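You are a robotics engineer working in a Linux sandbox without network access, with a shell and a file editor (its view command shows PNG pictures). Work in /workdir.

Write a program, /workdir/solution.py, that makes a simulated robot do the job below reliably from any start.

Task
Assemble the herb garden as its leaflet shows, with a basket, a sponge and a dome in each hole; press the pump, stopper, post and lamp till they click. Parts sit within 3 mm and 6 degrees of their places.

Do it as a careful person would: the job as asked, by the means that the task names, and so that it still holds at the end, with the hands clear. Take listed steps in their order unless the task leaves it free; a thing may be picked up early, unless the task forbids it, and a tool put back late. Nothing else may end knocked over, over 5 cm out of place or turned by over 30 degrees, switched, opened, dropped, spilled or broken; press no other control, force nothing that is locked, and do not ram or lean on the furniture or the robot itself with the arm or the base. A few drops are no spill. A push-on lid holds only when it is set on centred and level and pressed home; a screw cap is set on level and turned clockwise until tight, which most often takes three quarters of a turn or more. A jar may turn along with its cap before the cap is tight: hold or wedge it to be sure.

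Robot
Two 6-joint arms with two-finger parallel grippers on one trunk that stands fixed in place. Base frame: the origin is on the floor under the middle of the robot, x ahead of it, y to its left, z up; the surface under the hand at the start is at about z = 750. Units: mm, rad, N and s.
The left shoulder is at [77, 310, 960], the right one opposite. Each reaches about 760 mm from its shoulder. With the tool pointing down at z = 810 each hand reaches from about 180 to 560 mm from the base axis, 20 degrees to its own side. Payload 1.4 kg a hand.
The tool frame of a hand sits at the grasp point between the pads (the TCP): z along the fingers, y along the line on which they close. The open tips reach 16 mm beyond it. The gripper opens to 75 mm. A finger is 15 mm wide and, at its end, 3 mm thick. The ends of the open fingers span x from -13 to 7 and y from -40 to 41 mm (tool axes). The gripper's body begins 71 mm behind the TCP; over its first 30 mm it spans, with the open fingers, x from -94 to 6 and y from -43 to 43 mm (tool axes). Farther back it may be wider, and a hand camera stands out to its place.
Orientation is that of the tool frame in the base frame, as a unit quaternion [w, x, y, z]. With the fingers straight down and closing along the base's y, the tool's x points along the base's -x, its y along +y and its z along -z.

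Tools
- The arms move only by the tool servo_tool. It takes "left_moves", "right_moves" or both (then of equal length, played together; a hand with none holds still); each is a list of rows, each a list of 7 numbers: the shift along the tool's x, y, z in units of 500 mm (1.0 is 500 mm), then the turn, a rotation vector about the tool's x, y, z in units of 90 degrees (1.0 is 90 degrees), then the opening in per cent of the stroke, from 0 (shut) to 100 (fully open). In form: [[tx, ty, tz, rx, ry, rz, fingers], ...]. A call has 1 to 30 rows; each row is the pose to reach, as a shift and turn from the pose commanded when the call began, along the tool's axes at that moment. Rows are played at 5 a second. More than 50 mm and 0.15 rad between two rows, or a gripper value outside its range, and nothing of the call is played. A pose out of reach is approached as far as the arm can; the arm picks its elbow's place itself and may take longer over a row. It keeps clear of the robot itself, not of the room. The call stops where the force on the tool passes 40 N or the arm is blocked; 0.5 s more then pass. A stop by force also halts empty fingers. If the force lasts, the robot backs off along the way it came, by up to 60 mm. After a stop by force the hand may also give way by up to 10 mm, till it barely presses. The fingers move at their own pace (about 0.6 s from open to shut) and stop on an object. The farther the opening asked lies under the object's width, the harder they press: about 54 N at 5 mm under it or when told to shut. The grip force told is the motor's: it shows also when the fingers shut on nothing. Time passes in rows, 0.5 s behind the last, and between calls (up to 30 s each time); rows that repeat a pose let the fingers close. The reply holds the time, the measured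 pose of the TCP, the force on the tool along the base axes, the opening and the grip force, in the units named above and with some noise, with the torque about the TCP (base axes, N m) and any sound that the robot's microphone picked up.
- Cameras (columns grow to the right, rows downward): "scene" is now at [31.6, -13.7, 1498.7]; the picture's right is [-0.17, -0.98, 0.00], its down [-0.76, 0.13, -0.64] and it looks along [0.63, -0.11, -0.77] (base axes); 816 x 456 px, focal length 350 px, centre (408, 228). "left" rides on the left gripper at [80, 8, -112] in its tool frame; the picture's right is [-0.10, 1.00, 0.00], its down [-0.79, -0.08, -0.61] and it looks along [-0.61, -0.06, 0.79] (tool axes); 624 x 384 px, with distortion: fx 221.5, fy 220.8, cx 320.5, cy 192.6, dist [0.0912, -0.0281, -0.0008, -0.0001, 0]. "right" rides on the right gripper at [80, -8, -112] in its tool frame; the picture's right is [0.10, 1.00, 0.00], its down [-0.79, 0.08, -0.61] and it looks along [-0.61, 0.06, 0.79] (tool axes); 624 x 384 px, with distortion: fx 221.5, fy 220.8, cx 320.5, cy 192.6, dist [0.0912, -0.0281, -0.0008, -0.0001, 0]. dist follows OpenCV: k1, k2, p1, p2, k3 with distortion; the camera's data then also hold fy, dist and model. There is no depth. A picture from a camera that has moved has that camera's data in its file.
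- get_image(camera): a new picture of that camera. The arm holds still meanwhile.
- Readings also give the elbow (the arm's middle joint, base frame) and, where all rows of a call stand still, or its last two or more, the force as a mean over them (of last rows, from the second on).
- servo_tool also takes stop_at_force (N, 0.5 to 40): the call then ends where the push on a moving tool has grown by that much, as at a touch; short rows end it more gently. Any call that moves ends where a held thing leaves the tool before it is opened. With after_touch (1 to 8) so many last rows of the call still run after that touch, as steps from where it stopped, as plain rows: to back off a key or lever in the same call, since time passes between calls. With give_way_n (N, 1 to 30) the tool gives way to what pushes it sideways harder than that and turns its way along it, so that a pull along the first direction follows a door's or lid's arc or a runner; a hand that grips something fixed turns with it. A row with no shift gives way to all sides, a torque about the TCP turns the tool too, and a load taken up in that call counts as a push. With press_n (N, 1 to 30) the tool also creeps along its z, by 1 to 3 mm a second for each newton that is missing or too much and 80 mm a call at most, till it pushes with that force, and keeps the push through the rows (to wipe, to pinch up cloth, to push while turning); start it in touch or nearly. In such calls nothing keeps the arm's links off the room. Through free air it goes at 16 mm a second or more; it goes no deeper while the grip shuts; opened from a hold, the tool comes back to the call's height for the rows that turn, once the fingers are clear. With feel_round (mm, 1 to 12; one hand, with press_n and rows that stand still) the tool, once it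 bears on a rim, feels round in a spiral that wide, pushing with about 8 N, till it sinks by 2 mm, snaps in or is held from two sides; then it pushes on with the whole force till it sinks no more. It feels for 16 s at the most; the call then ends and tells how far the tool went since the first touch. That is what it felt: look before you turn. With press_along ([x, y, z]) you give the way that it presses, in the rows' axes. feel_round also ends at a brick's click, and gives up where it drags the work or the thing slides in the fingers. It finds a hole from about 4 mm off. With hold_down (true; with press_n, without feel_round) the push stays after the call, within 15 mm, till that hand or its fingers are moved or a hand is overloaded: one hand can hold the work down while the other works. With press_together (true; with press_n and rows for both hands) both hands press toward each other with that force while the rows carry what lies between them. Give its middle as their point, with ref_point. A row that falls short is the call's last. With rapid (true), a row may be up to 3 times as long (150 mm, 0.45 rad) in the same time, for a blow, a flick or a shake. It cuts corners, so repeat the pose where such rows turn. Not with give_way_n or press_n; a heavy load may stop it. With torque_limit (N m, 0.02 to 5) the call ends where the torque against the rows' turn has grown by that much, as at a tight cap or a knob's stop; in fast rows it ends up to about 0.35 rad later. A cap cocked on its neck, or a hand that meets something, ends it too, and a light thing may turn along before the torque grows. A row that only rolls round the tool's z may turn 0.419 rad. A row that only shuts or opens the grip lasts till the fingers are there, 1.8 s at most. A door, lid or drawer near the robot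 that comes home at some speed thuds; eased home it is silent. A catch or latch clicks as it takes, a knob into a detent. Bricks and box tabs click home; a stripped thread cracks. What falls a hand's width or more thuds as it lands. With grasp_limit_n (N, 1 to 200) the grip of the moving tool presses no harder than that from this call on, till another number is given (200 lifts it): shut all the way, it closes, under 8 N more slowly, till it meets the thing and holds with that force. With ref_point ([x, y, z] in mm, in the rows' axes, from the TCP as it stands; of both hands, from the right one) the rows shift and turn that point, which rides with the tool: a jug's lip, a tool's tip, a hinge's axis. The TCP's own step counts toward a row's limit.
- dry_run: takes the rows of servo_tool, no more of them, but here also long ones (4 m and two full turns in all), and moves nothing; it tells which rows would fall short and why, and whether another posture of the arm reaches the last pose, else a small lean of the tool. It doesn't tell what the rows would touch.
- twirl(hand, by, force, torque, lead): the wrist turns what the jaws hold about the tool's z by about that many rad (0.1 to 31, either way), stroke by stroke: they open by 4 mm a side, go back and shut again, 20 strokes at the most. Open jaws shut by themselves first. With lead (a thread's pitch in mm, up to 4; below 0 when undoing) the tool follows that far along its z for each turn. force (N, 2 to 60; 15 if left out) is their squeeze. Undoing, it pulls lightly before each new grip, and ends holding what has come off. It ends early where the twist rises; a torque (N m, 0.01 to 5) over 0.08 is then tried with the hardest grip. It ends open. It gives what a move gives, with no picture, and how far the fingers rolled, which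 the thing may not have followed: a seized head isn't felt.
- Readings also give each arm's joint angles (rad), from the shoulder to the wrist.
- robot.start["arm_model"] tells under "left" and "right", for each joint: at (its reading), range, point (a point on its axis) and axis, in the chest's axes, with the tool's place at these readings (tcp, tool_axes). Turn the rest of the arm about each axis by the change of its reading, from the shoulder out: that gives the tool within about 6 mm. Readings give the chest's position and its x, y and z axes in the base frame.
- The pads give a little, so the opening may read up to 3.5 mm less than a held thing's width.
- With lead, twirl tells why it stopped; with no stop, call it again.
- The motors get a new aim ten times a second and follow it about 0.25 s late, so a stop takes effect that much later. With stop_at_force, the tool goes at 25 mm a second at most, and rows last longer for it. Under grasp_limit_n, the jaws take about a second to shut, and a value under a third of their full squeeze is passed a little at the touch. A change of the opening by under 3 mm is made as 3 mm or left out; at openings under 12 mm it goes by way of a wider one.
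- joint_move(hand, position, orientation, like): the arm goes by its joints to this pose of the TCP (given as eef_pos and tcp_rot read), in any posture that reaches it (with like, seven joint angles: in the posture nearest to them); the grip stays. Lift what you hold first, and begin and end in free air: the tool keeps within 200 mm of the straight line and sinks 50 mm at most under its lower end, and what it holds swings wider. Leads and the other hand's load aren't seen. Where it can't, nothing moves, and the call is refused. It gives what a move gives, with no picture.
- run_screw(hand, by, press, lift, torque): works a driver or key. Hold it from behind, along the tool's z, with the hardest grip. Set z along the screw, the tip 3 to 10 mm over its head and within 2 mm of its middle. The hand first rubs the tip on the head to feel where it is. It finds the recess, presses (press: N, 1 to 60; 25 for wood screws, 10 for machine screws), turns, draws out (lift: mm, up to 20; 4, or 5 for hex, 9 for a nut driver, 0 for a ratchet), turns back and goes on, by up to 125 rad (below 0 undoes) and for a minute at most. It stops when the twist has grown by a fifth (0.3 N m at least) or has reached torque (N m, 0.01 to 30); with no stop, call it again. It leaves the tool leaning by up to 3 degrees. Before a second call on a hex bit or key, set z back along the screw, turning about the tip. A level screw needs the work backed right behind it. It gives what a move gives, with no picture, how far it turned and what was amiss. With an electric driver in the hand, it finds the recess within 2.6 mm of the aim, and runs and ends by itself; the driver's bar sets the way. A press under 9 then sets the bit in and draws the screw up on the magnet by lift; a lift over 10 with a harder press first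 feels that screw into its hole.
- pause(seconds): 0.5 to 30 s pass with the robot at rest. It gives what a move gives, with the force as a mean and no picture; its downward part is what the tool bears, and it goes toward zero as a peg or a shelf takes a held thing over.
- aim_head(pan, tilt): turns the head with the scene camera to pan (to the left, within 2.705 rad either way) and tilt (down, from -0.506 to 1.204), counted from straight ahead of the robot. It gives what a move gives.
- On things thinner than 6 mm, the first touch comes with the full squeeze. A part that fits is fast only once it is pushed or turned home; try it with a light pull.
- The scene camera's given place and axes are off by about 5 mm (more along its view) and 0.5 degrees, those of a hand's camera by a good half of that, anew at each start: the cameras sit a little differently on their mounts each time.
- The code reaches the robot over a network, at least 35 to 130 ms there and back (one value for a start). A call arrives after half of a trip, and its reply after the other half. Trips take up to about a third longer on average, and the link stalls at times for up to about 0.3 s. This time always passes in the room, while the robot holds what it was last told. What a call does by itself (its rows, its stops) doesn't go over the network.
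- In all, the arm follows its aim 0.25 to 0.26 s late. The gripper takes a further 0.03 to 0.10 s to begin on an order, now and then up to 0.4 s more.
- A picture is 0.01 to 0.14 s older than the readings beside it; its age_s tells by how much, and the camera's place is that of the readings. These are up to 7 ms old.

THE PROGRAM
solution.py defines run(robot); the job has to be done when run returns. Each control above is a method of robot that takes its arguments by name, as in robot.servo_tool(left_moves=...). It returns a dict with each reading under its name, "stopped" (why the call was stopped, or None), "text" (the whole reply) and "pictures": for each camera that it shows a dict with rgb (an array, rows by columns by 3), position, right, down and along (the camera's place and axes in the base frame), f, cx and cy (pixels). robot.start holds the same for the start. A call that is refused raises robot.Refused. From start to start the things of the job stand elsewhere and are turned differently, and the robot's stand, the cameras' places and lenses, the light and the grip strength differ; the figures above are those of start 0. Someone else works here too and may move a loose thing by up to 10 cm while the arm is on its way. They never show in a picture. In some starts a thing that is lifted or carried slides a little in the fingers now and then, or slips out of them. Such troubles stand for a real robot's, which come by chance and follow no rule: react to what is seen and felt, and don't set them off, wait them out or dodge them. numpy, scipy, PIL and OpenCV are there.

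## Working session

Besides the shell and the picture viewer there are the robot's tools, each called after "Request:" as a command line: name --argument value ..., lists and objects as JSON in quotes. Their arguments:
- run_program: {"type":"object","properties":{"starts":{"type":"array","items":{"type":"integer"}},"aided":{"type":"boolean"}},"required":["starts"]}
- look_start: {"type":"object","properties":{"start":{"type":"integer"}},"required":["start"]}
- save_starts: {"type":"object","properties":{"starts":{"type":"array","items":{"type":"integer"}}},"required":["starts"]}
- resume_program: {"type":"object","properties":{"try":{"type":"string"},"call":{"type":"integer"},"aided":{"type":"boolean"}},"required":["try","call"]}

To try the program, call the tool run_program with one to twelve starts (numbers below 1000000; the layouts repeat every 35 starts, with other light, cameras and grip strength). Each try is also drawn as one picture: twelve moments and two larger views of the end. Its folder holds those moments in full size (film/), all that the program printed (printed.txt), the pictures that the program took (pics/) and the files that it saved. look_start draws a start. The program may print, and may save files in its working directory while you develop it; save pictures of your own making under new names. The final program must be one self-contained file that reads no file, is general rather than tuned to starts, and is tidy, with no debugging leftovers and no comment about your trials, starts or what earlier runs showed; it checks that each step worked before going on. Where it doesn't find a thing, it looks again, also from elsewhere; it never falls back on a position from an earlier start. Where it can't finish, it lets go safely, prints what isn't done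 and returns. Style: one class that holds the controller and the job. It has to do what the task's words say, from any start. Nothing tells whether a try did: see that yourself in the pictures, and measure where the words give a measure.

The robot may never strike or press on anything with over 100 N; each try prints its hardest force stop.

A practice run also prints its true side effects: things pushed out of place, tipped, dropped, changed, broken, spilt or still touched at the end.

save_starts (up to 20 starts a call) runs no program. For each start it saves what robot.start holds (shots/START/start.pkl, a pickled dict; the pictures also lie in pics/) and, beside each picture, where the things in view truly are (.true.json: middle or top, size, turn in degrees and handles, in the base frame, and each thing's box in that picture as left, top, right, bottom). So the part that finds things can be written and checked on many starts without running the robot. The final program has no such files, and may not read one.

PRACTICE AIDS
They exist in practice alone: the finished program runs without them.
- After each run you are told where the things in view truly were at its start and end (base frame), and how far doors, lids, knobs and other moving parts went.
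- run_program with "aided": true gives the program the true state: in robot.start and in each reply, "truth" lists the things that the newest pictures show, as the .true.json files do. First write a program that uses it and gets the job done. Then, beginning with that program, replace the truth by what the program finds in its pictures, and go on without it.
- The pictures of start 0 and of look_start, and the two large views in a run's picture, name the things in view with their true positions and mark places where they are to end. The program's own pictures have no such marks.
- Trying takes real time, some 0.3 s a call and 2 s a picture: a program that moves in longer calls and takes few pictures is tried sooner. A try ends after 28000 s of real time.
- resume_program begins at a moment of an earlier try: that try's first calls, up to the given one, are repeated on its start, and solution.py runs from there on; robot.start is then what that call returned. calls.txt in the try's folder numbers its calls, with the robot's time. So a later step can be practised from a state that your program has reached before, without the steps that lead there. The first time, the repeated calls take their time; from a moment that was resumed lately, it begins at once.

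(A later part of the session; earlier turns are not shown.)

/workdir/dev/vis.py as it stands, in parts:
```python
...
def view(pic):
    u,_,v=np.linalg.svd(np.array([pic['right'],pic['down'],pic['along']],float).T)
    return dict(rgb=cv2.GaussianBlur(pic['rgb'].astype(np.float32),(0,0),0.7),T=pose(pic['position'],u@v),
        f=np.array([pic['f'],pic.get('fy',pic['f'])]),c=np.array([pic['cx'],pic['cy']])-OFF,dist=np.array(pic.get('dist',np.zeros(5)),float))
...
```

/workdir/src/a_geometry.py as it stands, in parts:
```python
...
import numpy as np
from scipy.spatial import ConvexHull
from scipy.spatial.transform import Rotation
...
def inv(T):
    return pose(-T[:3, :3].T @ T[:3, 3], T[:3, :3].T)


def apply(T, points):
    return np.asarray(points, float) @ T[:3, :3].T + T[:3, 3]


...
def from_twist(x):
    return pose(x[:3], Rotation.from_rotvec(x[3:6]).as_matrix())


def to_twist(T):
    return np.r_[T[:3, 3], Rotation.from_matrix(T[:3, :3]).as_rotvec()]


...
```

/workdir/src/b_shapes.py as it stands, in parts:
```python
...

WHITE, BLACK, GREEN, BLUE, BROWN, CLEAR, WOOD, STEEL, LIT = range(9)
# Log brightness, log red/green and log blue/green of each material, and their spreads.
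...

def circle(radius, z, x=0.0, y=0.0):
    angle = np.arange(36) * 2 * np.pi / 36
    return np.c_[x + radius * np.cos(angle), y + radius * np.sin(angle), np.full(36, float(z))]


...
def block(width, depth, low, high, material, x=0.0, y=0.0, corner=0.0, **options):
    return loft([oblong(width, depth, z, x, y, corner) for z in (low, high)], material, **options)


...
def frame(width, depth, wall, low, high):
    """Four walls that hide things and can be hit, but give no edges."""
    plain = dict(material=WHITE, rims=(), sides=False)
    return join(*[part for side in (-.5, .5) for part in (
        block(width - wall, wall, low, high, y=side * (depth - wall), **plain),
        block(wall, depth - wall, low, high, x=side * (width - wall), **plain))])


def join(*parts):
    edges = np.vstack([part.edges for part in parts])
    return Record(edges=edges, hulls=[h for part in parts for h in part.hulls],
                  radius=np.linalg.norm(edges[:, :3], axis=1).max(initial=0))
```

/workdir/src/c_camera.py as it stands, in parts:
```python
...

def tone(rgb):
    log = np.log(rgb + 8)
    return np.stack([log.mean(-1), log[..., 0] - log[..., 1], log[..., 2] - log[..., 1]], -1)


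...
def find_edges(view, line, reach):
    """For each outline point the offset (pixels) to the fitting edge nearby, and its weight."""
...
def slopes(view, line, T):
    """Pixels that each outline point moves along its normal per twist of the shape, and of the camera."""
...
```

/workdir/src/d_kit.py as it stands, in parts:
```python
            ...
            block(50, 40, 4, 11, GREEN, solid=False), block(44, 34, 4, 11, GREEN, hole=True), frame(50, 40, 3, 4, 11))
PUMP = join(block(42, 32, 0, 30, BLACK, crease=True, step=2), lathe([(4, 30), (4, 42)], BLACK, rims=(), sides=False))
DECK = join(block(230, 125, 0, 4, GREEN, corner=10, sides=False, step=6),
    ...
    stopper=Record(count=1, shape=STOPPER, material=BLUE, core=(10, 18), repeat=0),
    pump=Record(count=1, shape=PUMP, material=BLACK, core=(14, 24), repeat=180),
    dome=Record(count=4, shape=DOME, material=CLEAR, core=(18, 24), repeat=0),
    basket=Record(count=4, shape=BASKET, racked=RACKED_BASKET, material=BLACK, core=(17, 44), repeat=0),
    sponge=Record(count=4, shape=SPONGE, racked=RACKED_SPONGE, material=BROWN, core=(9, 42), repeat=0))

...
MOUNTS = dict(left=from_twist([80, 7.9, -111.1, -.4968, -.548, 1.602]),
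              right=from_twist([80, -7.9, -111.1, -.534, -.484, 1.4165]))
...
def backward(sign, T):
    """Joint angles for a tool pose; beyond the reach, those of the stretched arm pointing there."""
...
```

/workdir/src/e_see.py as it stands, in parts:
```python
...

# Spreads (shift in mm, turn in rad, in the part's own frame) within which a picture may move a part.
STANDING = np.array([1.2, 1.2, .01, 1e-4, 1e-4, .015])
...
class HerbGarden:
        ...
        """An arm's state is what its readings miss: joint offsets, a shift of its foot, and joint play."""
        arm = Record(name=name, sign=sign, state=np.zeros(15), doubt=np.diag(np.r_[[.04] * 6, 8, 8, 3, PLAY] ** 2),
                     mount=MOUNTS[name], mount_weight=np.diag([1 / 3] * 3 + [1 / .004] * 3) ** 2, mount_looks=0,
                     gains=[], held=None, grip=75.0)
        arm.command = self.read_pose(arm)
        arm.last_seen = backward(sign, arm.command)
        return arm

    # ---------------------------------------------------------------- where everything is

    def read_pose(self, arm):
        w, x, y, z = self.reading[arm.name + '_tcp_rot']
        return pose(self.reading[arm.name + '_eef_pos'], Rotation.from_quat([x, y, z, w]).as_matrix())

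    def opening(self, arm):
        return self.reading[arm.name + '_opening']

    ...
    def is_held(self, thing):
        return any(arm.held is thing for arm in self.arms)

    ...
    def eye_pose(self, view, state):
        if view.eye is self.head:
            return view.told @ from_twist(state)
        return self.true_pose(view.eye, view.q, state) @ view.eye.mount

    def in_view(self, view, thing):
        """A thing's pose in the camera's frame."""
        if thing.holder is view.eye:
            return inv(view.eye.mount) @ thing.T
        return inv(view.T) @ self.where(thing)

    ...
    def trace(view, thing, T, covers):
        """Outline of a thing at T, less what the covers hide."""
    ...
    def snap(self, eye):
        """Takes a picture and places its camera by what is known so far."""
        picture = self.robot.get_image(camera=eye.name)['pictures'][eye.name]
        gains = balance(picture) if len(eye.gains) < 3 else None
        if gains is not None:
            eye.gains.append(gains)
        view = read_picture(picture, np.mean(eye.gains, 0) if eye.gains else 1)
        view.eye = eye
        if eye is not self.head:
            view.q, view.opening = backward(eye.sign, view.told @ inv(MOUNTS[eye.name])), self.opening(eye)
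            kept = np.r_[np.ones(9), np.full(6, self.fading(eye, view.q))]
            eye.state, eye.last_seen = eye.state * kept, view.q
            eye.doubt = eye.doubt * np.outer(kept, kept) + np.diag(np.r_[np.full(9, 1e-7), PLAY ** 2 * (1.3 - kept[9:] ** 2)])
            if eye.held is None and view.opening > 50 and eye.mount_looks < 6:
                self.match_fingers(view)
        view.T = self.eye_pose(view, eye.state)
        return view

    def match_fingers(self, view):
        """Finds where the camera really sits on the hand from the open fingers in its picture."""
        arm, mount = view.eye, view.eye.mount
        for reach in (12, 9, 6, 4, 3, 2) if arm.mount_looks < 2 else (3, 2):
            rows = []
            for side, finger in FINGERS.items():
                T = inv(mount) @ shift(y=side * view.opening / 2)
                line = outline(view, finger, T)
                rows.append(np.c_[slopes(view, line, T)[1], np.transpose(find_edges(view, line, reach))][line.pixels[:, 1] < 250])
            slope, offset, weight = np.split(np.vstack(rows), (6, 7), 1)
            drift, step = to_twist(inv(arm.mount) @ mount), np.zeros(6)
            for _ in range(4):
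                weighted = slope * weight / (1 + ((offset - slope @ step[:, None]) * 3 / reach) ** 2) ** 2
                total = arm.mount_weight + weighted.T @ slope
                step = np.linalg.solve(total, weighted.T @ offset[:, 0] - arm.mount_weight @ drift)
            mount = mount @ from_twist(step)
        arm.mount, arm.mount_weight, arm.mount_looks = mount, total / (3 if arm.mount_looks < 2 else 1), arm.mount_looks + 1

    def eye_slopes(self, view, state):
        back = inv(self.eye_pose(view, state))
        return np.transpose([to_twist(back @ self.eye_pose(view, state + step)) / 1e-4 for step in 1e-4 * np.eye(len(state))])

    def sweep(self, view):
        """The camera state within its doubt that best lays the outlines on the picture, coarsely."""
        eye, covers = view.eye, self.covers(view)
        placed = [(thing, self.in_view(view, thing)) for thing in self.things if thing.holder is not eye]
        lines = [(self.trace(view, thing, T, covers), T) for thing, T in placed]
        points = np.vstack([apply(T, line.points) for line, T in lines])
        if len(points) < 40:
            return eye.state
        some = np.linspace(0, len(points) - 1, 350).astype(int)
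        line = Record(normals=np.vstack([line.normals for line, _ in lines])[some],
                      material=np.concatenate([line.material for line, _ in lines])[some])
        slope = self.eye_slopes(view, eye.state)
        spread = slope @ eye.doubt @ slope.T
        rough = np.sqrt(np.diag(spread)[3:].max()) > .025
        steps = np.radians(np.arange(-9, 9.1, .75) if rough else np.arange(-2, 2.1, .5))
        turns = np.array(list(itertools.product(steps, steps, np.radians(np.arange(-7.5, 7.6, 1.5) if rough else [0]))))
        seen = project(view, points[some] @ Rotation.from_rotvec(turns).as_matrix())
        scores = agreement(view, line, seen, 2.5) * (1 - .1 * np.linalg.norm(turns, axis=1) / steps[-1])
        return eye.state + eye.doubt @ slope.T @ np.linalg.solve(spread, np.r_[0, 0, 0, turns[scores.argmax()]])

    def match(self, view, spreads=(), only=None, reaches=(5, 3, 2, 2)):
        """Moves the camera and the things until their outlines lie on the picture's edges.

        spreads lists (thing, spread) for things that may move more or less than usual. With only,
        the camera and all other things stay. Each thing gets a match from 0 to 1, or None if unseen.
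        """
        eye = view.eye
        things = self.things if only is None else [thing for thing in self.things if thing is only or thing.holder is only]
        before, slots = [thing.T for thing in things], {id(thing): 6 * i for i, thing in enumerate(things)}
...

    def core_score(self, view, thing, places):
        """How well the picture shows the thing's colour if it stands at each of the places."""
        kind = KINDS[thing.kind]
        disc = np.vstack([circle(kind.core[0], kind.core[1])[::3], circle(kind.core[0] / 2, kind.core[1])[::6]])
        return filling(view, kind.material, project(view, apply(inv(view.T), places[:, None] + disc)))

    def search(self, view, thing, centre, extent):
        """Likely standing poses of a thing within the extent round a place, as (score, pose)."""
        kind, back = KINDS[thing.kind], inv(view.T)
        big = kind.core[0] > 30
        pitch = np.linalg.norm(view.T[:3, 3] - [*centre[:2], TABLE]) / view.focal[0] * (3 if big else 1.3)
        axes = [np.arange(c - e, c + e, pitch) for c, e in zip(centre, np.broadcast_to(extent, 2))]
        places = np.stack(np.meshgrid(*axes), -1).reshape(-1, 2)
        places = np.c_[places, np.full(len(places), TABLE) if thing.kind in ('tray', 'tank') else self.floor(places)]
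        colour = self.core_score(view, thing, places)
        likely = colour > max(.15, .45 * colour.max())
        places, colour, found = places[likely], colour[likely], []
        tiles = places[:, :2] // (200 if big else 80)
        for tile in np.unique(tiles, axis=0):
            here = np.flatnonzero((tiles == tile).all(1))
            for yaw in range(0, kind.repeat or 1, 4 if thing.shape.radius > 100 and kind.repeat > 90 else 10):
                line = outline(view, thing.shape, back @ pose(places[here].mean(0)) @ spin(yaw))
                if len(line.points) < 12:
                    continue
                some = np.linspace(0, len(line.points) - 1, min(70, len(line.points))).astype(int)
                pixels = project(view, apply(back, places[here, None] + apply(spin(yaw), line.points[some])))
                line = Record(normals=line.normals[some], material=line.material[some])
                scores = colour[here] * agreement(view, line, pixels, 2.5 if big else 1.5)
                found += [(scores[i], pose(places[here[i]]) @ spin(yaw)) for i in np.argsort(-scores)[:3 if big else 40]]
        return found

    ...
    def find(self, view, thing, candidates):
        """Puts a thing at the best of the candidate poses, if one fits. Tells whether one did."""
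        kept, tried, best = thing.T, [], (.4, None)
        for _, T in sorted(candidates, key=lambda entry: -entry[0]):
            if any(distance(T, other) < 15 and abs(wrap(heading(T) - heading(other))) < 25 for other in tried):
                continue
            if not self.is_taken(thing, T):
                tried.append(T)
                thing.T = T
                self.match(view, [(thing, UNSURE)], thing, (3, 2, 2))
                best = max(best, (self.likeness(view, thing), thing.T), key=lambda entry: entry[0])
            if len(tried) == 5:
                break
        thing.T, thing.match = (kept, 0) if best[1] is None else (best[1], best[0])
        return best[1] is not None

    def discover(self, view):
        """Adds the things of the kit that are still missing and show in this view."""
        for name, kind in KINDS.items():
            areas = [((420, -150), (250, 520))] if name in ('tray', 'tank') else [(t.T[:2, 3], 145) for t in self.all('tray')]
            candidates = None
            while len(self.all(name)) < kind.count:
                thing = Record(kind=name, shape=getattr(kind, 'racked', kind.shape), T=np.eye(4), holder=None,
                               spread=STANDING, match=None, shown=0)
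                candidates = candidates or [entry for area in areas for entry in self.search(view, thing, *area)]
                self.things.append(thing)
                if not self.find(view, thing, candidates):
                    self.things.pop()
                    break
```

View /workdir/dev/m.png

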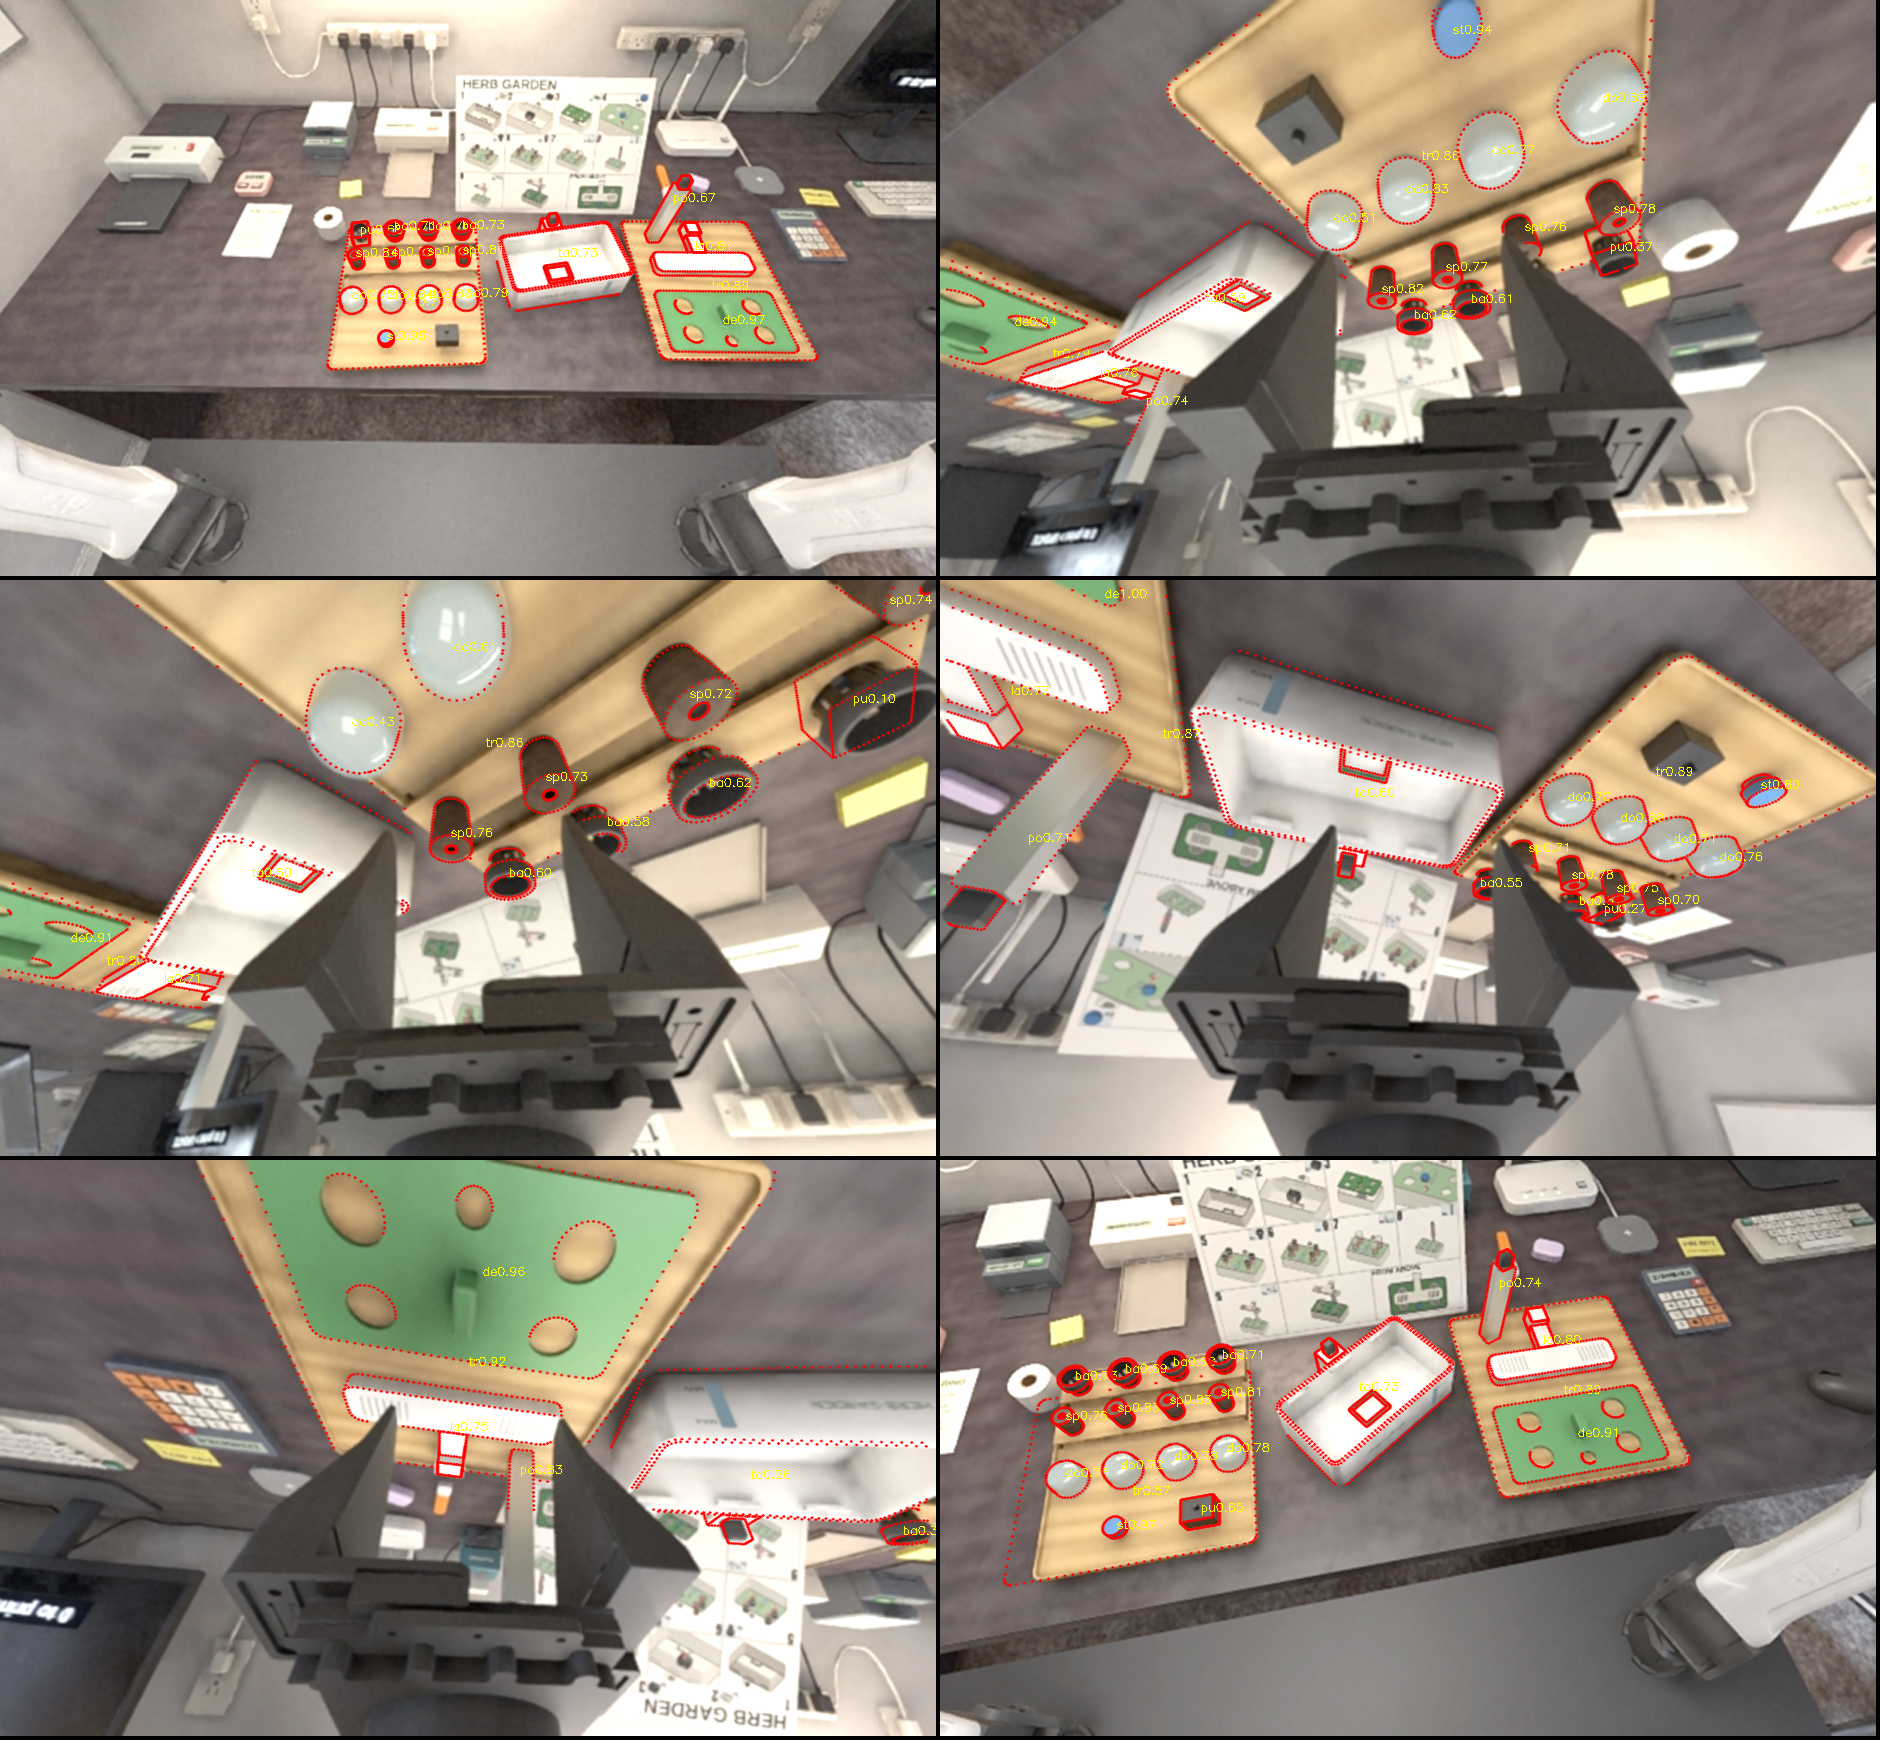

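```bash
cd /workdir/src; python3 - <<'E'
s=open('e_see.py').read()
a=s.index("# Spreads (shift"); b=s.index("    # ---------------------------------------------------------------- where")
s=s[:a]+'''# Spreads of a part's pose: shifts in mm and turns in rad, in its own frame.
STANDING = np.array([.35, .35, .001, 1e-5, 1e-5, .004])  # from one picture to the next
UNSURE = np.array([8, 8, .01, 1e-4, 1e-4, .12])
SEATED = np.array([.05, .05, .05, 1e-4, 1e-4, 1e-4])
FREE = np.array([4, 4, 4, .1, .1, .1])
PLAY = np.array([.003, .004, .004, .005, .005, .005])  # of an arm's joints


class HerbGarden:
    """Controls both arms and assembles the herb garden.

    One filter holds the errors of the three cameras and the poses of all things. Each of them
    has a slot in doubt, their common covariance.
    """

    def __init__(self, robot):
        self.robot, self.reading, self.things, self.doubt = robot, robot.start, [], np.zeros((0, 0))
        self.head = Record(name='scene', sign=0, gains=[], state=np.zeros(6), slot=self.new_slot([5.0] * 3 + [.009] * 3))
        self.arms = [self.new_arm('left', -1), self.new_arm('right', 1)]
        self.left, self.right = self.arms

    def new_slot(self, spread):
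        self.doubt = block_diag(self.doubt, np.diag(np.square(spread)))
        return slice(len(self.doubt) - len(spread), len(self.doubt))

    def forget(self, thing, spread):
        """Marks a thing's pose as known only within the spread."""
        self.doubt[thing.slot], self.doubt[:, thing.slot] = 0, 0
        self.doubt[thing.slot, thing.slot] = np.diag(np.square(spread))

    def new_arm(self, name, sign):
        """An arm's state is what its readings miss: joint offsets, a shift of its foot, and joint play."""
        arm = Record(name=name, sign=sign, state=np.zeros(15), slot=self.new_slot(np.r_[[.03] * 3, [.05] * 3, 2, 2, 2, PLAY]),
                     mount=MOUNTS[name], mount_weight=np.diag([1 / 3] * 3 + [1 / .004] * 3) ** 2, mount_looks=0,
                     gains=[], held=None, grip=75.0)
        arm.command = self.read_pose(arm)
        arm.last_seen = backward(sign, arm.command)
        return arm

'''+s[b:]
s=s.replace('''            eye.doubt = eye.doubt * np.outer(kept, kept) + np.diag(np.r_[np.full(9, 1e-7), PLAY ** 2 * (1.3 - kept[9:] ** 2)])
''','''            self.doubt[eye.slot] *= kept[:, None]
            self.doubt[:, eye.slot] *= kept
            self.doubt[eye.slot, eye.slot] += np.diag(np.r_[np.full(9, 1e-7), PLAY ** 2 * (1.3 - kept[9:] ** 2)])
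''')
s=s.replace('''        spread = slope @ eye.doubt @ slope.T
''','''        doubt = self.doubt[eye.slot, eye.slot]
        spread = slope @ doubt @ slope.T
''').replace("return eye.state + eye.doubt @ slope.T","return eye.state + doubt @ slope.T")
s=s.replace('''            drift, step = to_twist(inv(arm.mount) @ mount), np.zeros(6)
            for _ in range(4):
                weighted = slope * weight / (1 + ((offset - slope @ step[:, None]) * 3 / reach) ** 2) ** 2
                total = arm.mount_weight + weighted.T @ slope
                step = np.linalg.solve(total, weighted.T @ offset[:, 0] - arm.mount_weight @ drift)
''','''            step, total = robust_step(slope, offset[:, 0], weight[:, 0], reach, arm.mount_weight, to_twist(inv(arm.mount) @ mount))
''')
a=s.index("    def match(self"); b=s.index("    def core_score")
s=s[:a]+'''    def measure(self, view, thing, covers, reach):
        """Slopes, offsets and weights of a thing's edges; sets its match from 0 to 1, or None if it is unseen."""
        T = self.in_view(view, thing)
        line, thing.match = self.trace(view, thing, T, covers), None
        if len(line.points) < 10:
            return None
        offset, weight = find_edges(view, line, reach)
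        thing.match = np.mean(weight * np.exp(-(offset / (.75 * reach)) ** 2))
        return Record(thing=thing, line=line, slopes=slopes(view, line, T), offset=offset, weight=weight * EDGE_WEIGHT)

    def match_one(self, view, thing, spread, reaches=(4, 3, 2, 2)):
        """Moves one thing alone until its outline lies on the picture's edges."""
        before = thing.T
        for reach in reaches:
            edges = self.measure(view, thing, self.covers(view), reach)
            if edges is not None:
                step, _ = robust_step(edges.slopes[0], edges.offset, edges.weight, reach, np.diag(spread ** -2.0),
                                      to_twist(inv(before) @ thing.T))
                thing.T = thing.T @ from_twist(step)

    def match(self, view):
        """Moves the camera and all things until the outlines lie on the picture's edges. Tells whether they do."""
        eye, eyes = view.eye, [self.head, *self.arms]
        for thing in self.things:
            self.doubt[thing.slot, thing.slot] += np.diag(thing.spread ** 2)
        poses, states, prior = [thing.T for thing in self.things], [other.state for other in eyes], np.linalg.inv(self.doubt)
        drift, total = np.zeros(len(prior)), None
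        drift[eye.slot] = self.sweep(view) - eye.state
        for reach in (6, 4, 3, 2, 2, None):
            for thing, T in zip(self.things, poses):
                thing.T = T @ from_twist(drift[thing.slot])
            for other, state in zip(eyes, states):
                other.state = state + drift[other.slot]
            view.T = self.eye_pose(view, eye.state)
            if reach is None:
                break
            covers, moves, rows = self.covers(view), self.eye_slopes(view, eye.state), []
            seen = [edges for thing in self.things for edges in [self.measure(view, thing, covers, reach)] if edges]
            for edges in seen:
                thing, (own, camera) = edges.thing, edges.slopes
                slope = np.zeros((len(own), len(prior)))
                slope[:, thing.slot] = own
                if thing.holder is not eye:
                    slope[:, eye.slot] = camera @ moves
                if thing.holder is not None and not self.is_held(thing):
                    pull = own[:, :3] @ thing.T[:3, :3].T
                    slope[:, thing.holder.slot] = np.c_[pull, np.cross(apply(thing.T, edges.line.points), pull)]
                rows.append((slope, edges.offset, edges.weight * (thing.match > .25)))
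            if rows:
                step, total = robust_step(*map(np.concatenate, zip(*rows)), reach, prior, drift)
                drift += step
        fitting = sum(len(edges.offset) for edges in seen if edges.thing.match > .4 and edges.thing.holder is not eye)
        if fitting >= 60:
            self.doubt = np.linalg.inv(total)
            return True
        for thing, T in zip(self.things, poses):
            thing.T = T
        for other, state in zip(eyes, states):
            other.state = state
        view.T = self.eye_pose(view, eye.state)
        return False

'''+s[b:]
s=s.replace("self.match(view, [(thing, UNSURE)], thing, (3, 2, 2))","self.match_one(view, thing, UNSURE)")
s=s.replace('''        return best[1] is not None
''','''        if best[1] is not None:
            self.forget(thing, UNSURE)
        return best[1] is not None
''')
s=s.replace('''spread=STANDING, match=None, shown=0)''','''spread=STANDING, match=None, slot=self.new_slot(UNSURE))''')
s=s.replace("4 if thing.shape.radius > 100 and kind.repeat > 90 else 10","3 if thing.shape.radius > 100 and kind.repeat > 90 else 10")
open('e_see.py','w').write(s)
s=open('c_camera.py').read()
s+='''def robust_step(slope, offset, weight, reach, prior, drift):
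    """The step that best explains the offsets, outliers aside, and the information it rests on.

    prior is the information held before, about a point from which the estimate is off by drift.
    """
    step = np.zeros(len(prior))
    for _ in range(4):
        weighted = slope.T * (weight / (1 + ((offset - slope @ step) * 2.5 / reach) ** 2) ** 2)
        total = prior + weighted @ slope
        step = np.linalg.solve(total, weighted @ offset - prior @ drift)
    return step, total


'''
s=s.replace('''

def tone(rgb)''','''
EDGE_WEIGHT = .4  # neighbouring edge points share their errors


def tone(rgb)''',1)
open('c_camera.py','w').write(s)
s=open('a_geometry.py').read()
s=s.replace("from scipy.spatial import","from scipy.linalg import block_diag\nfrom scipy.spatial import")
open('a_geometry.py','w').write(s)
s=open('b_shapes.py').read()
a=s.index("WHITE, BLACK"); b=s.index("def circle")
s=s[:a]+'''# Log brightness, log red/green and log blue/green of each material, then their spreads.
# LIT stands for the brighter, upward side of a crease within one material.
WHITE, BLACK, SLATE, GREEN, BLUE, BROWN, CLEAR, WOOD, STEEL, LIT = range(10)
TONE, SPREAD = np.split(np.float32([
    [5.3, .05, -.07, .40, .10, .12], [3.6, .08, -.08, .65, .13, .16], [4.0, .04, -.04, .60, .10, .15],
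    [4.5, -.45, -.52, .60, .22, .25], [4.7, -.36, .33, .60, .22, .25], [3.7, .29, -.30, .55, .13, .17],
    [5.0, -.05, -.03, .45, .17, .17], [5.0, .24, -.43, .45, .11, .13], [4.7, .06, -.08, .50, .15, .18],
    [7.0, 0, 0, .5, 99, 99]]), 2, 1)


'''+s[b:]
open('b_shapes.py','w').write(s)
s=open('d_kit.py').read()
s=s.replace("PUMP = join(block(42, 32, 0, 30, BLACK,","PUMP = join(block(42, 32, 0, 30, SLATE,")
l="    pump=Record(count=1, shape=PUMP, material=BLACK, core=(14, 24), repeat=180),\n"
s=s.replace(l,"").replace("core=(9, 42), repeat=0))","core=(9, 42), repeat=0),\n"+l.replace("BLACK","SLATE").rstrip(",\n")+")")
open('d_kit.py','w').write(s)
E
cd ../dev; python3 t4.py 010_start1 010_start7 010_start27 010_start3 010_start12 010_start23
```

```text
010_start1 tr 2 0.68 ta 1 0.64 de 1 0.95 la 1 0.76 po 1 0.65 st 1 0.86 do 4 0.77 ba 4 0.52 sp 4 0.57 pu 1 0.58 [90, 93, -80] -79.0
   scene 9.0  [] [] tr89 tr84 ta73 de97 la80 po67 st95 do85 do75 do84 do77 ba76 ba74 ba73 ba72 sp86 sp83 sp86 sp81 pu68
   left 0.5 [ 11. -15.   6.  -5.  32.  28.] [-0.5 -0.  -0.1] [ 0. -0.  0. -0.  0.  0.] tr80 tr78 ta58 de94 la76 po69 st94 do76 do66 do69 do51 ba61 ba61 ba63 sp74 sp77 sp77 sp82 pu49
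   left 0.2 [ 11. -11.   6.  -8.  32.  27.] [-0.5 -0.   0. ] [-0.  3.  1. -1.  0. -0.] tr83 tr73 ta61 de89 la70 do43 do49 ba59 ba56 ba60 ba61 sp72 sp72 sp72 sp75
   right 0.5 [ 23. -67.  49. -68.   4.  -3.] [-2.1 -0.4 -1.1] [ 0. -2.  1. -1.  0. -0.] tr75 tr85 ta59 la75 po73 st79 do55 do64 do66 do68 ba64 ba52 ba60 sp73 sp78 sp70 sp69 pu50
   right 0.2 [ -1. -38.  24. -68.  -5. -36.] [-6.3  1.3 -0.6] [-4.  1.  2. -1.  3. -4.] tr93 ta41 de93 la75 po75 ba75
010_start7 tr 2 0.62 ta 1 0.66 de 1 0.93 la 1 0.80 po 1 0.74 st 1 0.92 do 4 0.85 ba 4 0.65 sp 4 0.64 pu 1 0.54 [90, 90, -56] -56.0
   scene 12.2  [] [] tr93 tr89 ta71 de92 la80 po73 st96 do80 do77 do75 do74 ba66 ba69 ba71 ba68 sp83 sp81 sp77 sp83 pu56
   left 0.5 [-40.   9. -13.  37.  -7. -45.] [0.4 0.9 0.4] [-1.  0. -0.  0. -0. -1.] tr13 tr66 ta16 de48 la38 po12 st80 do57 do59 do78 do60 ba57 ba63 ba51 sp68 sp74 sp77 sp71 pu43
   left 0.2 [-46.   4. -14.  50. -13. -54.] [ 2.2 -0.1 -0.4] [-0.  2. -2.  4. -4. -2.] tr76 tr77 ta63 de87 la59 do45 do51 do69 ba60 ba58 ba60 ba55 sp72 sp74 sp69 sp71 pu58
   right 0.4 [ 28.  43. -57.  48.  48. -37.] [1.5 1.9 1.2] [ 0.  1. -1.  1.  1. -0.] tr80 tr84 ta62 la68 po58 st75 do64 do57 do54 do58 ba48 sp87 sp62 sp96 pu54
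   right 0.2 [ 26.  19. -21.  37.  40. -43.] [2.9 5.4 1.2] [ 4. -1.  2.  1. -7.  2.] tr90 tr63 ta44 de93 la74 po70 ba54
010_start27 tr 2 0.64 ta 1 0.65 de 1 0.96 la 1 0.80 po 1 0.69 st 1 0.91 do 4 0.81 ba 4 0.66 sp 4 0.63 pu 1 0.63 [90, 90, 32] 32.0
   scene 13.1  [] [] tr68 tr78 ta70 de95 la83 po67 st96 do80 do83 do82 do73 ba76 ba77 ba75 ba73 sp87 sp92 sp86 sp88 pu72
   left 0.6 [ -8. -53.  33. -44.   3.  70.] [-1.1  0.8 -0.6] [-0. -1.  1. -1.  0.  1.] tr77 tr74 ta54 de92 la74 po39 st87 do56 do57 do62 do62 ba60 ba63 ba70 sp72 sp78 sp75 sp61 pu46
   left 0.3 [ -2. -37.  28. -53.   4.  76.] [-2.3  2.6 -0.2] [ 1.  3.  4. -3. -1.  1.] tr44 tr76 ta54 de85 la72 po56 do56 do43 do25 ba65 ba65 ba62 ba61 sp72 sp77 sp51 sp72
   right 0.5 [ -3.  62. -45.  25.  34.   0.] [1.4 0.9 0.8] [-0.  1. -1.  0.  0.  0.] tr49 tr81 ta60 de57 la45 po17 st79 do70 do62 do57 do52 ba55 sp58 sp73 sp75 pu47
   right 0.2 [ 11.  24. -15.  43.  34.  17.] [6.3 3.1 1.3] [ 4. -2.  2.  8. -5. -0.] tr51 ta65 de32 la52 po15 ba63
010_start3 tr 2 0.63 ta 1 0.60 de 1 0.93 la 1 0.77 po 1 0.70 st 1 0.87 do 4 0.80 ba 4 0.55 sp 4 0.55 pu 1 0.55 [90, 90, -90] -90.0
   scene 11.0  [] [] tr93 tr93 ta72 de97 la78 po71 st90 do79 do82 do72 do73 ba61 ba59 ba62 ba59 sp81 sp74 sp79 sp77 pu63
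   left 0.6 [  2.  12. -26. -14.  16. -48.] [0.7 0.1 0.2] [ 0.  0. -1. -0.  0. -1.] tr90 tr76 ta50 de93 la70 st92 do58 do72 do72 do58 ba62 ba53 ba68 sp75 sp74 sp76 sp66 pu43
   left 0.3 [  2.   8. -23. -12.  17. -49.] [ 1.4 -0.1  0. ] [ 0.  1. -1.  1.  1. -1.] tr87 tr81 ta55 de88 la60 do61 do47 ba65 ba65 ba58 ba56 sp74 sp77 sp69 sp72 pu69
   right 0.5 [-20.  32. -45.  33. -12.  33.] [1.9 1.3 1.1] [-0.  1. -1.  0. -0.  0.] tr86 tr71 ta70 de99 la74 po66 st79 do69 do70 do63 do70 ba45 ba56 sp68 sp82 sp73 pu47
   right 0.2 [-12.  24. -35.  30. -13.  46.] [3.4 1.2 0.3] [ 2.  2. -1. -2. -4.  4.] tr85 ta46 de95 la72 po51 ba59
010_start12 tr 2 0.67 ta 1 0.61 de 1 0.96 la 1 0.79 po 1 0.77 st 1 0.88 do 4 0.84 ba 4 0.63 sp 4 0.64 pu 1 0.59 [90, 90, 86] 86.0
   scene 12.1  [] [] tr91 tr91 ta65 de97 la82 po79 st94 do85 do86 do80 do80 ba76 ba72 ba72 ba69 sp89 sp87 sp87 sp84 pu65
   left 0.6 [  1.  33. -40.  32.  26. -18.] [ 1.2 -1.   0.7] [ 0.  1. -1.  0.  0. -0.] tr72 tr76 ta42 de94 la73 po72 st73 do67 do77 do51 do63 ba58 ba64 ba64 ba73 sp74 sp59 sp75 sp75 pu44
   left 0.3 [  3.  19. -24.  31.  27. -14.] [ 3.3 -2.3  0.4] [-1.  1. -3.  1.  1. -0.] tr87 tr80 ta42 de88 la68 po45 do59 do36 do47 ba44 ba57 ba57 ba57 sp70 sp71 sp70 sp69 pu55
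   right 0.5 [  2.  -4.  -3.   1.  16. -17.] [-0.  -0.   0.1] [ 0. -0. -0.  0.  0. -0.] tr90 tr70 ta60 la79 po69 st75 do60 do70 do63 do64 ba49 sp66 sp52 sp65 pu49
   right 0.2 [  3.   0.  -6.   4.   9. -16.] [-0.2 -0.5 -0. ] [ 0.  1.  0.  1. -6. -0.] tr96 ta47 de95 la71 po57 ba65
010_start23 tr 2 0.67 ta 1 0.62 de 1 0.95 la 1 0.79 po 1 0.69 st 1 0.90 do 4 0.83 ba 4 0.57 sp 4 0.56 pu 1 0.58 [90, 90, -12] -12.0
   scene 11.5  [] [] tr94 tr95 ta72 de98 la77 po71 st93 do81 do73 do78 do71 ba70 ba62 ba65 ba68 sp82 sp78 sp82 sp72 pu68
   left 0.6 [  2.   5. -10.   1.  -5.  -5.] [ 0.2 -0.1  0.1] [ 0.  0. -0.  0. -0. -0.] tr90 tr75 ta41 de93 la78 po71 st88 do72 do63 do62 do70 ba57 ba61 ba67 sp70 sp54 sp63 sp72 pu45
   left 0.3 [ -3.   2.  -8.   3.  -6. -12.] [ 0.4 -0.8  0. ] [-1. -0. -0.  1.  0. -2.] tr86 tr87 ta43 de83 la62 po51 do37 do49 do52 ba58 ba63 ba60 ba58 sp68 sp71 sp73 sp72 pu74
   right 0.5 [-12.  32. -29.  41.  38.  -8.] [0.9 0.7 0.6] [-0.  1. -1.  1.  0. -0.] tr81 tr91 ta69 la75 po72 st77 do62 do74 do60 do62 ba68 sp80 sp74 sp78 pu48
   right 0.2 [ -2.  16. -13.  41.  34.   5.] [3.5 1.6 0.3] [ 3.  0. -1. -1. -6.  1.] tr28 tr93 ta37 de91 la73 po53 ba27
```

```bash
cd /workdir; ls; ls src dev runs; wc -l src/*.py; cat src/a_geometry.py src/b_shapes.py
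```

```text
dev
pics
runs
shots
solution.py
src
start0
dev:
base0.py
build.py
bundle.py
c1.pkl
c1.py
c2.pkl
c2.py
c3.pkl
c3.py
calib.py
cam.py
col.py
f1.py
fin.pkl
fin.py
fin2.py
kin.py
lay.py
lib.py
m.png
m1.py
mont.py
o1.txt
o2.txt
reach1.py
sheet0.png
sheet1.png
sheet2.png
t1.py
t2.py
t3.py
t4.py
tab.py
top.py
vis.py
x_collect.py
z1.py
zoom.py

runs:
002_start1
004_start0
005_start4
006_start24
007_start10
008_start24
009_start4
010_start1
010_start12
010_start23
010_start27
010_start3
010_start7

src:
a_geometry.py
b_shapes.py
c_camera.py
d_kit.py
e_see.py
f_move.py
   79 src/a_geometry.py
   78 src/b_shapes.py
  152 src/c_camera.py
  110 src/d_kit.py
  321 src/e_see.py
   86 src/f_move.py
  826 total
"""Assembles the herb garden: pump, deck, stopper, baskets, sponges, domes, post and lamp.

Every part is known by its shape. Each picture is matched against these shapes, which tells at
once where the parts are, how a held part sits in the fingers and where the hand truly is.
Lengths are in mm; a pose is a 4 x 4 matrix in the base frame unless another frame is named.
"""
import itertools
from types import SimpleNamespace as Record

import cv2
import numpy as np
from scipy.linalg import block_diag
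from scipy.spatial import ConvexHull
from scipy.spatial.transform import Rotation

# ---------------------------------------------------------------------------------- poses


def pose(place=(0, 0, 0), axes=np.eye(3)):
    T = np.eye(4)
    T[:3, :3], T[:3, 3] = axes, place
    return T


def shift(x=0.0, y=0.0, z=0.0):
    return pose((x, y, z))


def turn(axis, angle):
    """Pose turned about the x, y or z axis by an angle in rad."""
    i, j = {'x': (1, 2), 'y': (2, 0), 'z': (0, 1)}[axis]
    T = np.eye(4)
    T[i, i] = T[j, j] = np.cos(angle)
    T[j, i], T[i, j] = np.sin(angle), -np.sin(angle)
    return T


def spin(degrees):
    return turn('z', np.radians(degrees))


def inv(T):
    return pose(-T[:3, :3].T @ T[:3, 3], T[:3, :3].T)


def apply(T, points):
    return np.asarray(points, float) @ T[:3, :3].T + T[:3, 3]


def unit(v):
    return v / np.maximum(np.linalg.norm(v, axis=-1, keepdims=True), 1e-9)


def from_twist(x):
    return pose(x[:3], Rotation.from_rotvec(x[3:6]).as_matrix())


def to_twist(T):
    return np.r_[T[:3, 3], Rotation.from_matrix(T[:3, :3]).as_rotvec()]


def heading(T):
    """Direction of a pose's x axis seen from above, in degrees."""
    return np.degrees(np.arctan2(T[1, 0], T[0, 0]))


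def wrap(degrees):
    return (degrees + 180) % 360 - 180


def distance(A, B):
    return np.linalg.norm(A[:3, 3] - B[:3, 3])


def tool(yaw, tilt):
    """Fingers down, leaning outward by tilt toward the direction yaw (degrees)."""
    return spin(yaw) @ turn('y', np.pi - np.radians(tilt))


# --------------------------------------------------------------------------------- shapes

# Log brightness, log red/green and log blue/green of each material, then their spreads.
# LIT stands for the brighter, upward side of a crease within one material.
WHITE, BLACK, SLATE, GREEN, BLUE, BROWN, CLEAR, WOOD, STEEL, LIT = range(10)
TONE, SPREAD = np.split(np.float32([
    [5.3, .05, -.07, .40, .10, .12], [3.6, .08, -.08, .65, .13, .16], [4.0, .04, -.04, .60, .10, .15],
    [4.5, -.45, -.52, .60, .22, .25], [4.7, -.36, .33, .60, .22, .25], [3.7, .29, -.30, .55, .13, .17],
    [5.0, -.05, -.03, .45, .17, .17], [5.0, .24, -.43, .45, .11, .13], [4.7, .06, -.08, .50, .15, .18],
    [7.0, 0, 0, .5, 99, 99]]), 2, 1)


def circle(radius, z, x=0.0, y=0.0):
    angle = np.arange(36) * 2 * np.pi / 36
    return np.c_[x + radius * np.cos(angle), y + radius * np.sin(angle), np.full(36, float(z))]


def oblong(width, depth, z, x=0.0, y=0.0, corner=0.0):
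    points = []
    for k, (a, b) in enumerate(((1, 1), (-1, 1), (-1, -1), (1, -1))):
        for angle in (np.linspace(0, 1, 6 if corner else 1) + k) * np.pi / 2:
            points.append((x + a * (width / 2 - corner) + corner * np.cos(angle),
                           y + b * (depth / 2 - corner) + corner * np.sin(angle), z))
    return np.array(points, float)


def hull(points):
    """Planes of the convex body round the points."""
    return np.unique(ConvexHull(np.reshape(points, (-1, 3))).equations.round(4), axis=0)


def loft(rings, material, rims=None, sides=True, hole=False, crease=False, solid=True, step=3.0):
    """Edges and body of the surface through rings listed from the bottom up.

    An edge point holds its place, direction, the normals of its two faces, whether it shows as
    a crease, and its material. Of the rings, only those in rims give edges.
    """
    A = np.array(rings)
    B = np.roll(A, -1, 1)
    walls = unit(np.cross(B[:-1] - A[:-1] + B[1:] - A[1:], A[1:] - A[:-1] + B[1:] - B[:-1]))
    up = np.zeros_like(A[:1]) + (0, 0, 1)
    faces = np.concatenate([-up, -walls if hole else walls, up])
    lines = [(A[i], B[i], faces[i], faces[i + 1], crease and i == len(A) - 1)
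             for i in (range(len(A)) if rims is None else rims)]
    if sides and not hole:
        lines += [(A[i], A[i + 1], np.roll(wall, 1, 0), wall, False) for i, wall in enumerate(walls)]
    edges = []
    for *line, creased in lines:
        for a, b, one, other in zip(*line):
            count = max(1, int(np.linalg.norm(b - a) / step + 0.53))
            edges += [np.r_[a + (k + .5) / count * (b - a), unit(b - a), one, other, creased, material]
                      for k in range(count)]
    thinned = A[:, ::3] if A.shape[1] > 24 else A
    return Record(edges=np.reshape(edges, (-1, 14)), hulls=[hull(thinned)] if solid and not hole else [])


def block(width, depth, low, high, material, x=0.0, y=0.0, corner=0.0, **options):
    return loft([oblong(width, depth, z, x, y, corner) for z in (low, high)], material, **options)


def lathe(profile, material, x=0.0, y=0.0, **options):
    return loft([circle(radius, z, x, y) for radius, z in profile], material, **options)


def frame(width, depth, wall, low, high):
    """Four walls that hide things and can be hit, but give no edges."""
    plain = dict(material=WHITE, rims=(), sides=False)
    return join(*[part for side in (-.5, .5) for part in (
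        block(width - wall, wall, low, high, y=side * (depth - wall), **plain),
        block(wall, depth - wall, low, high, x=side * (width - wall), **plain))])


def join(*parts):
    edges = np.vstack([part.edges for part in parts])
    return Record(edges=edges, hulls=[h for part in parts for h in part.hulls],
                  radius=np.linalg.norm(edges[:, :3], axis=1).max(initial=0))
```

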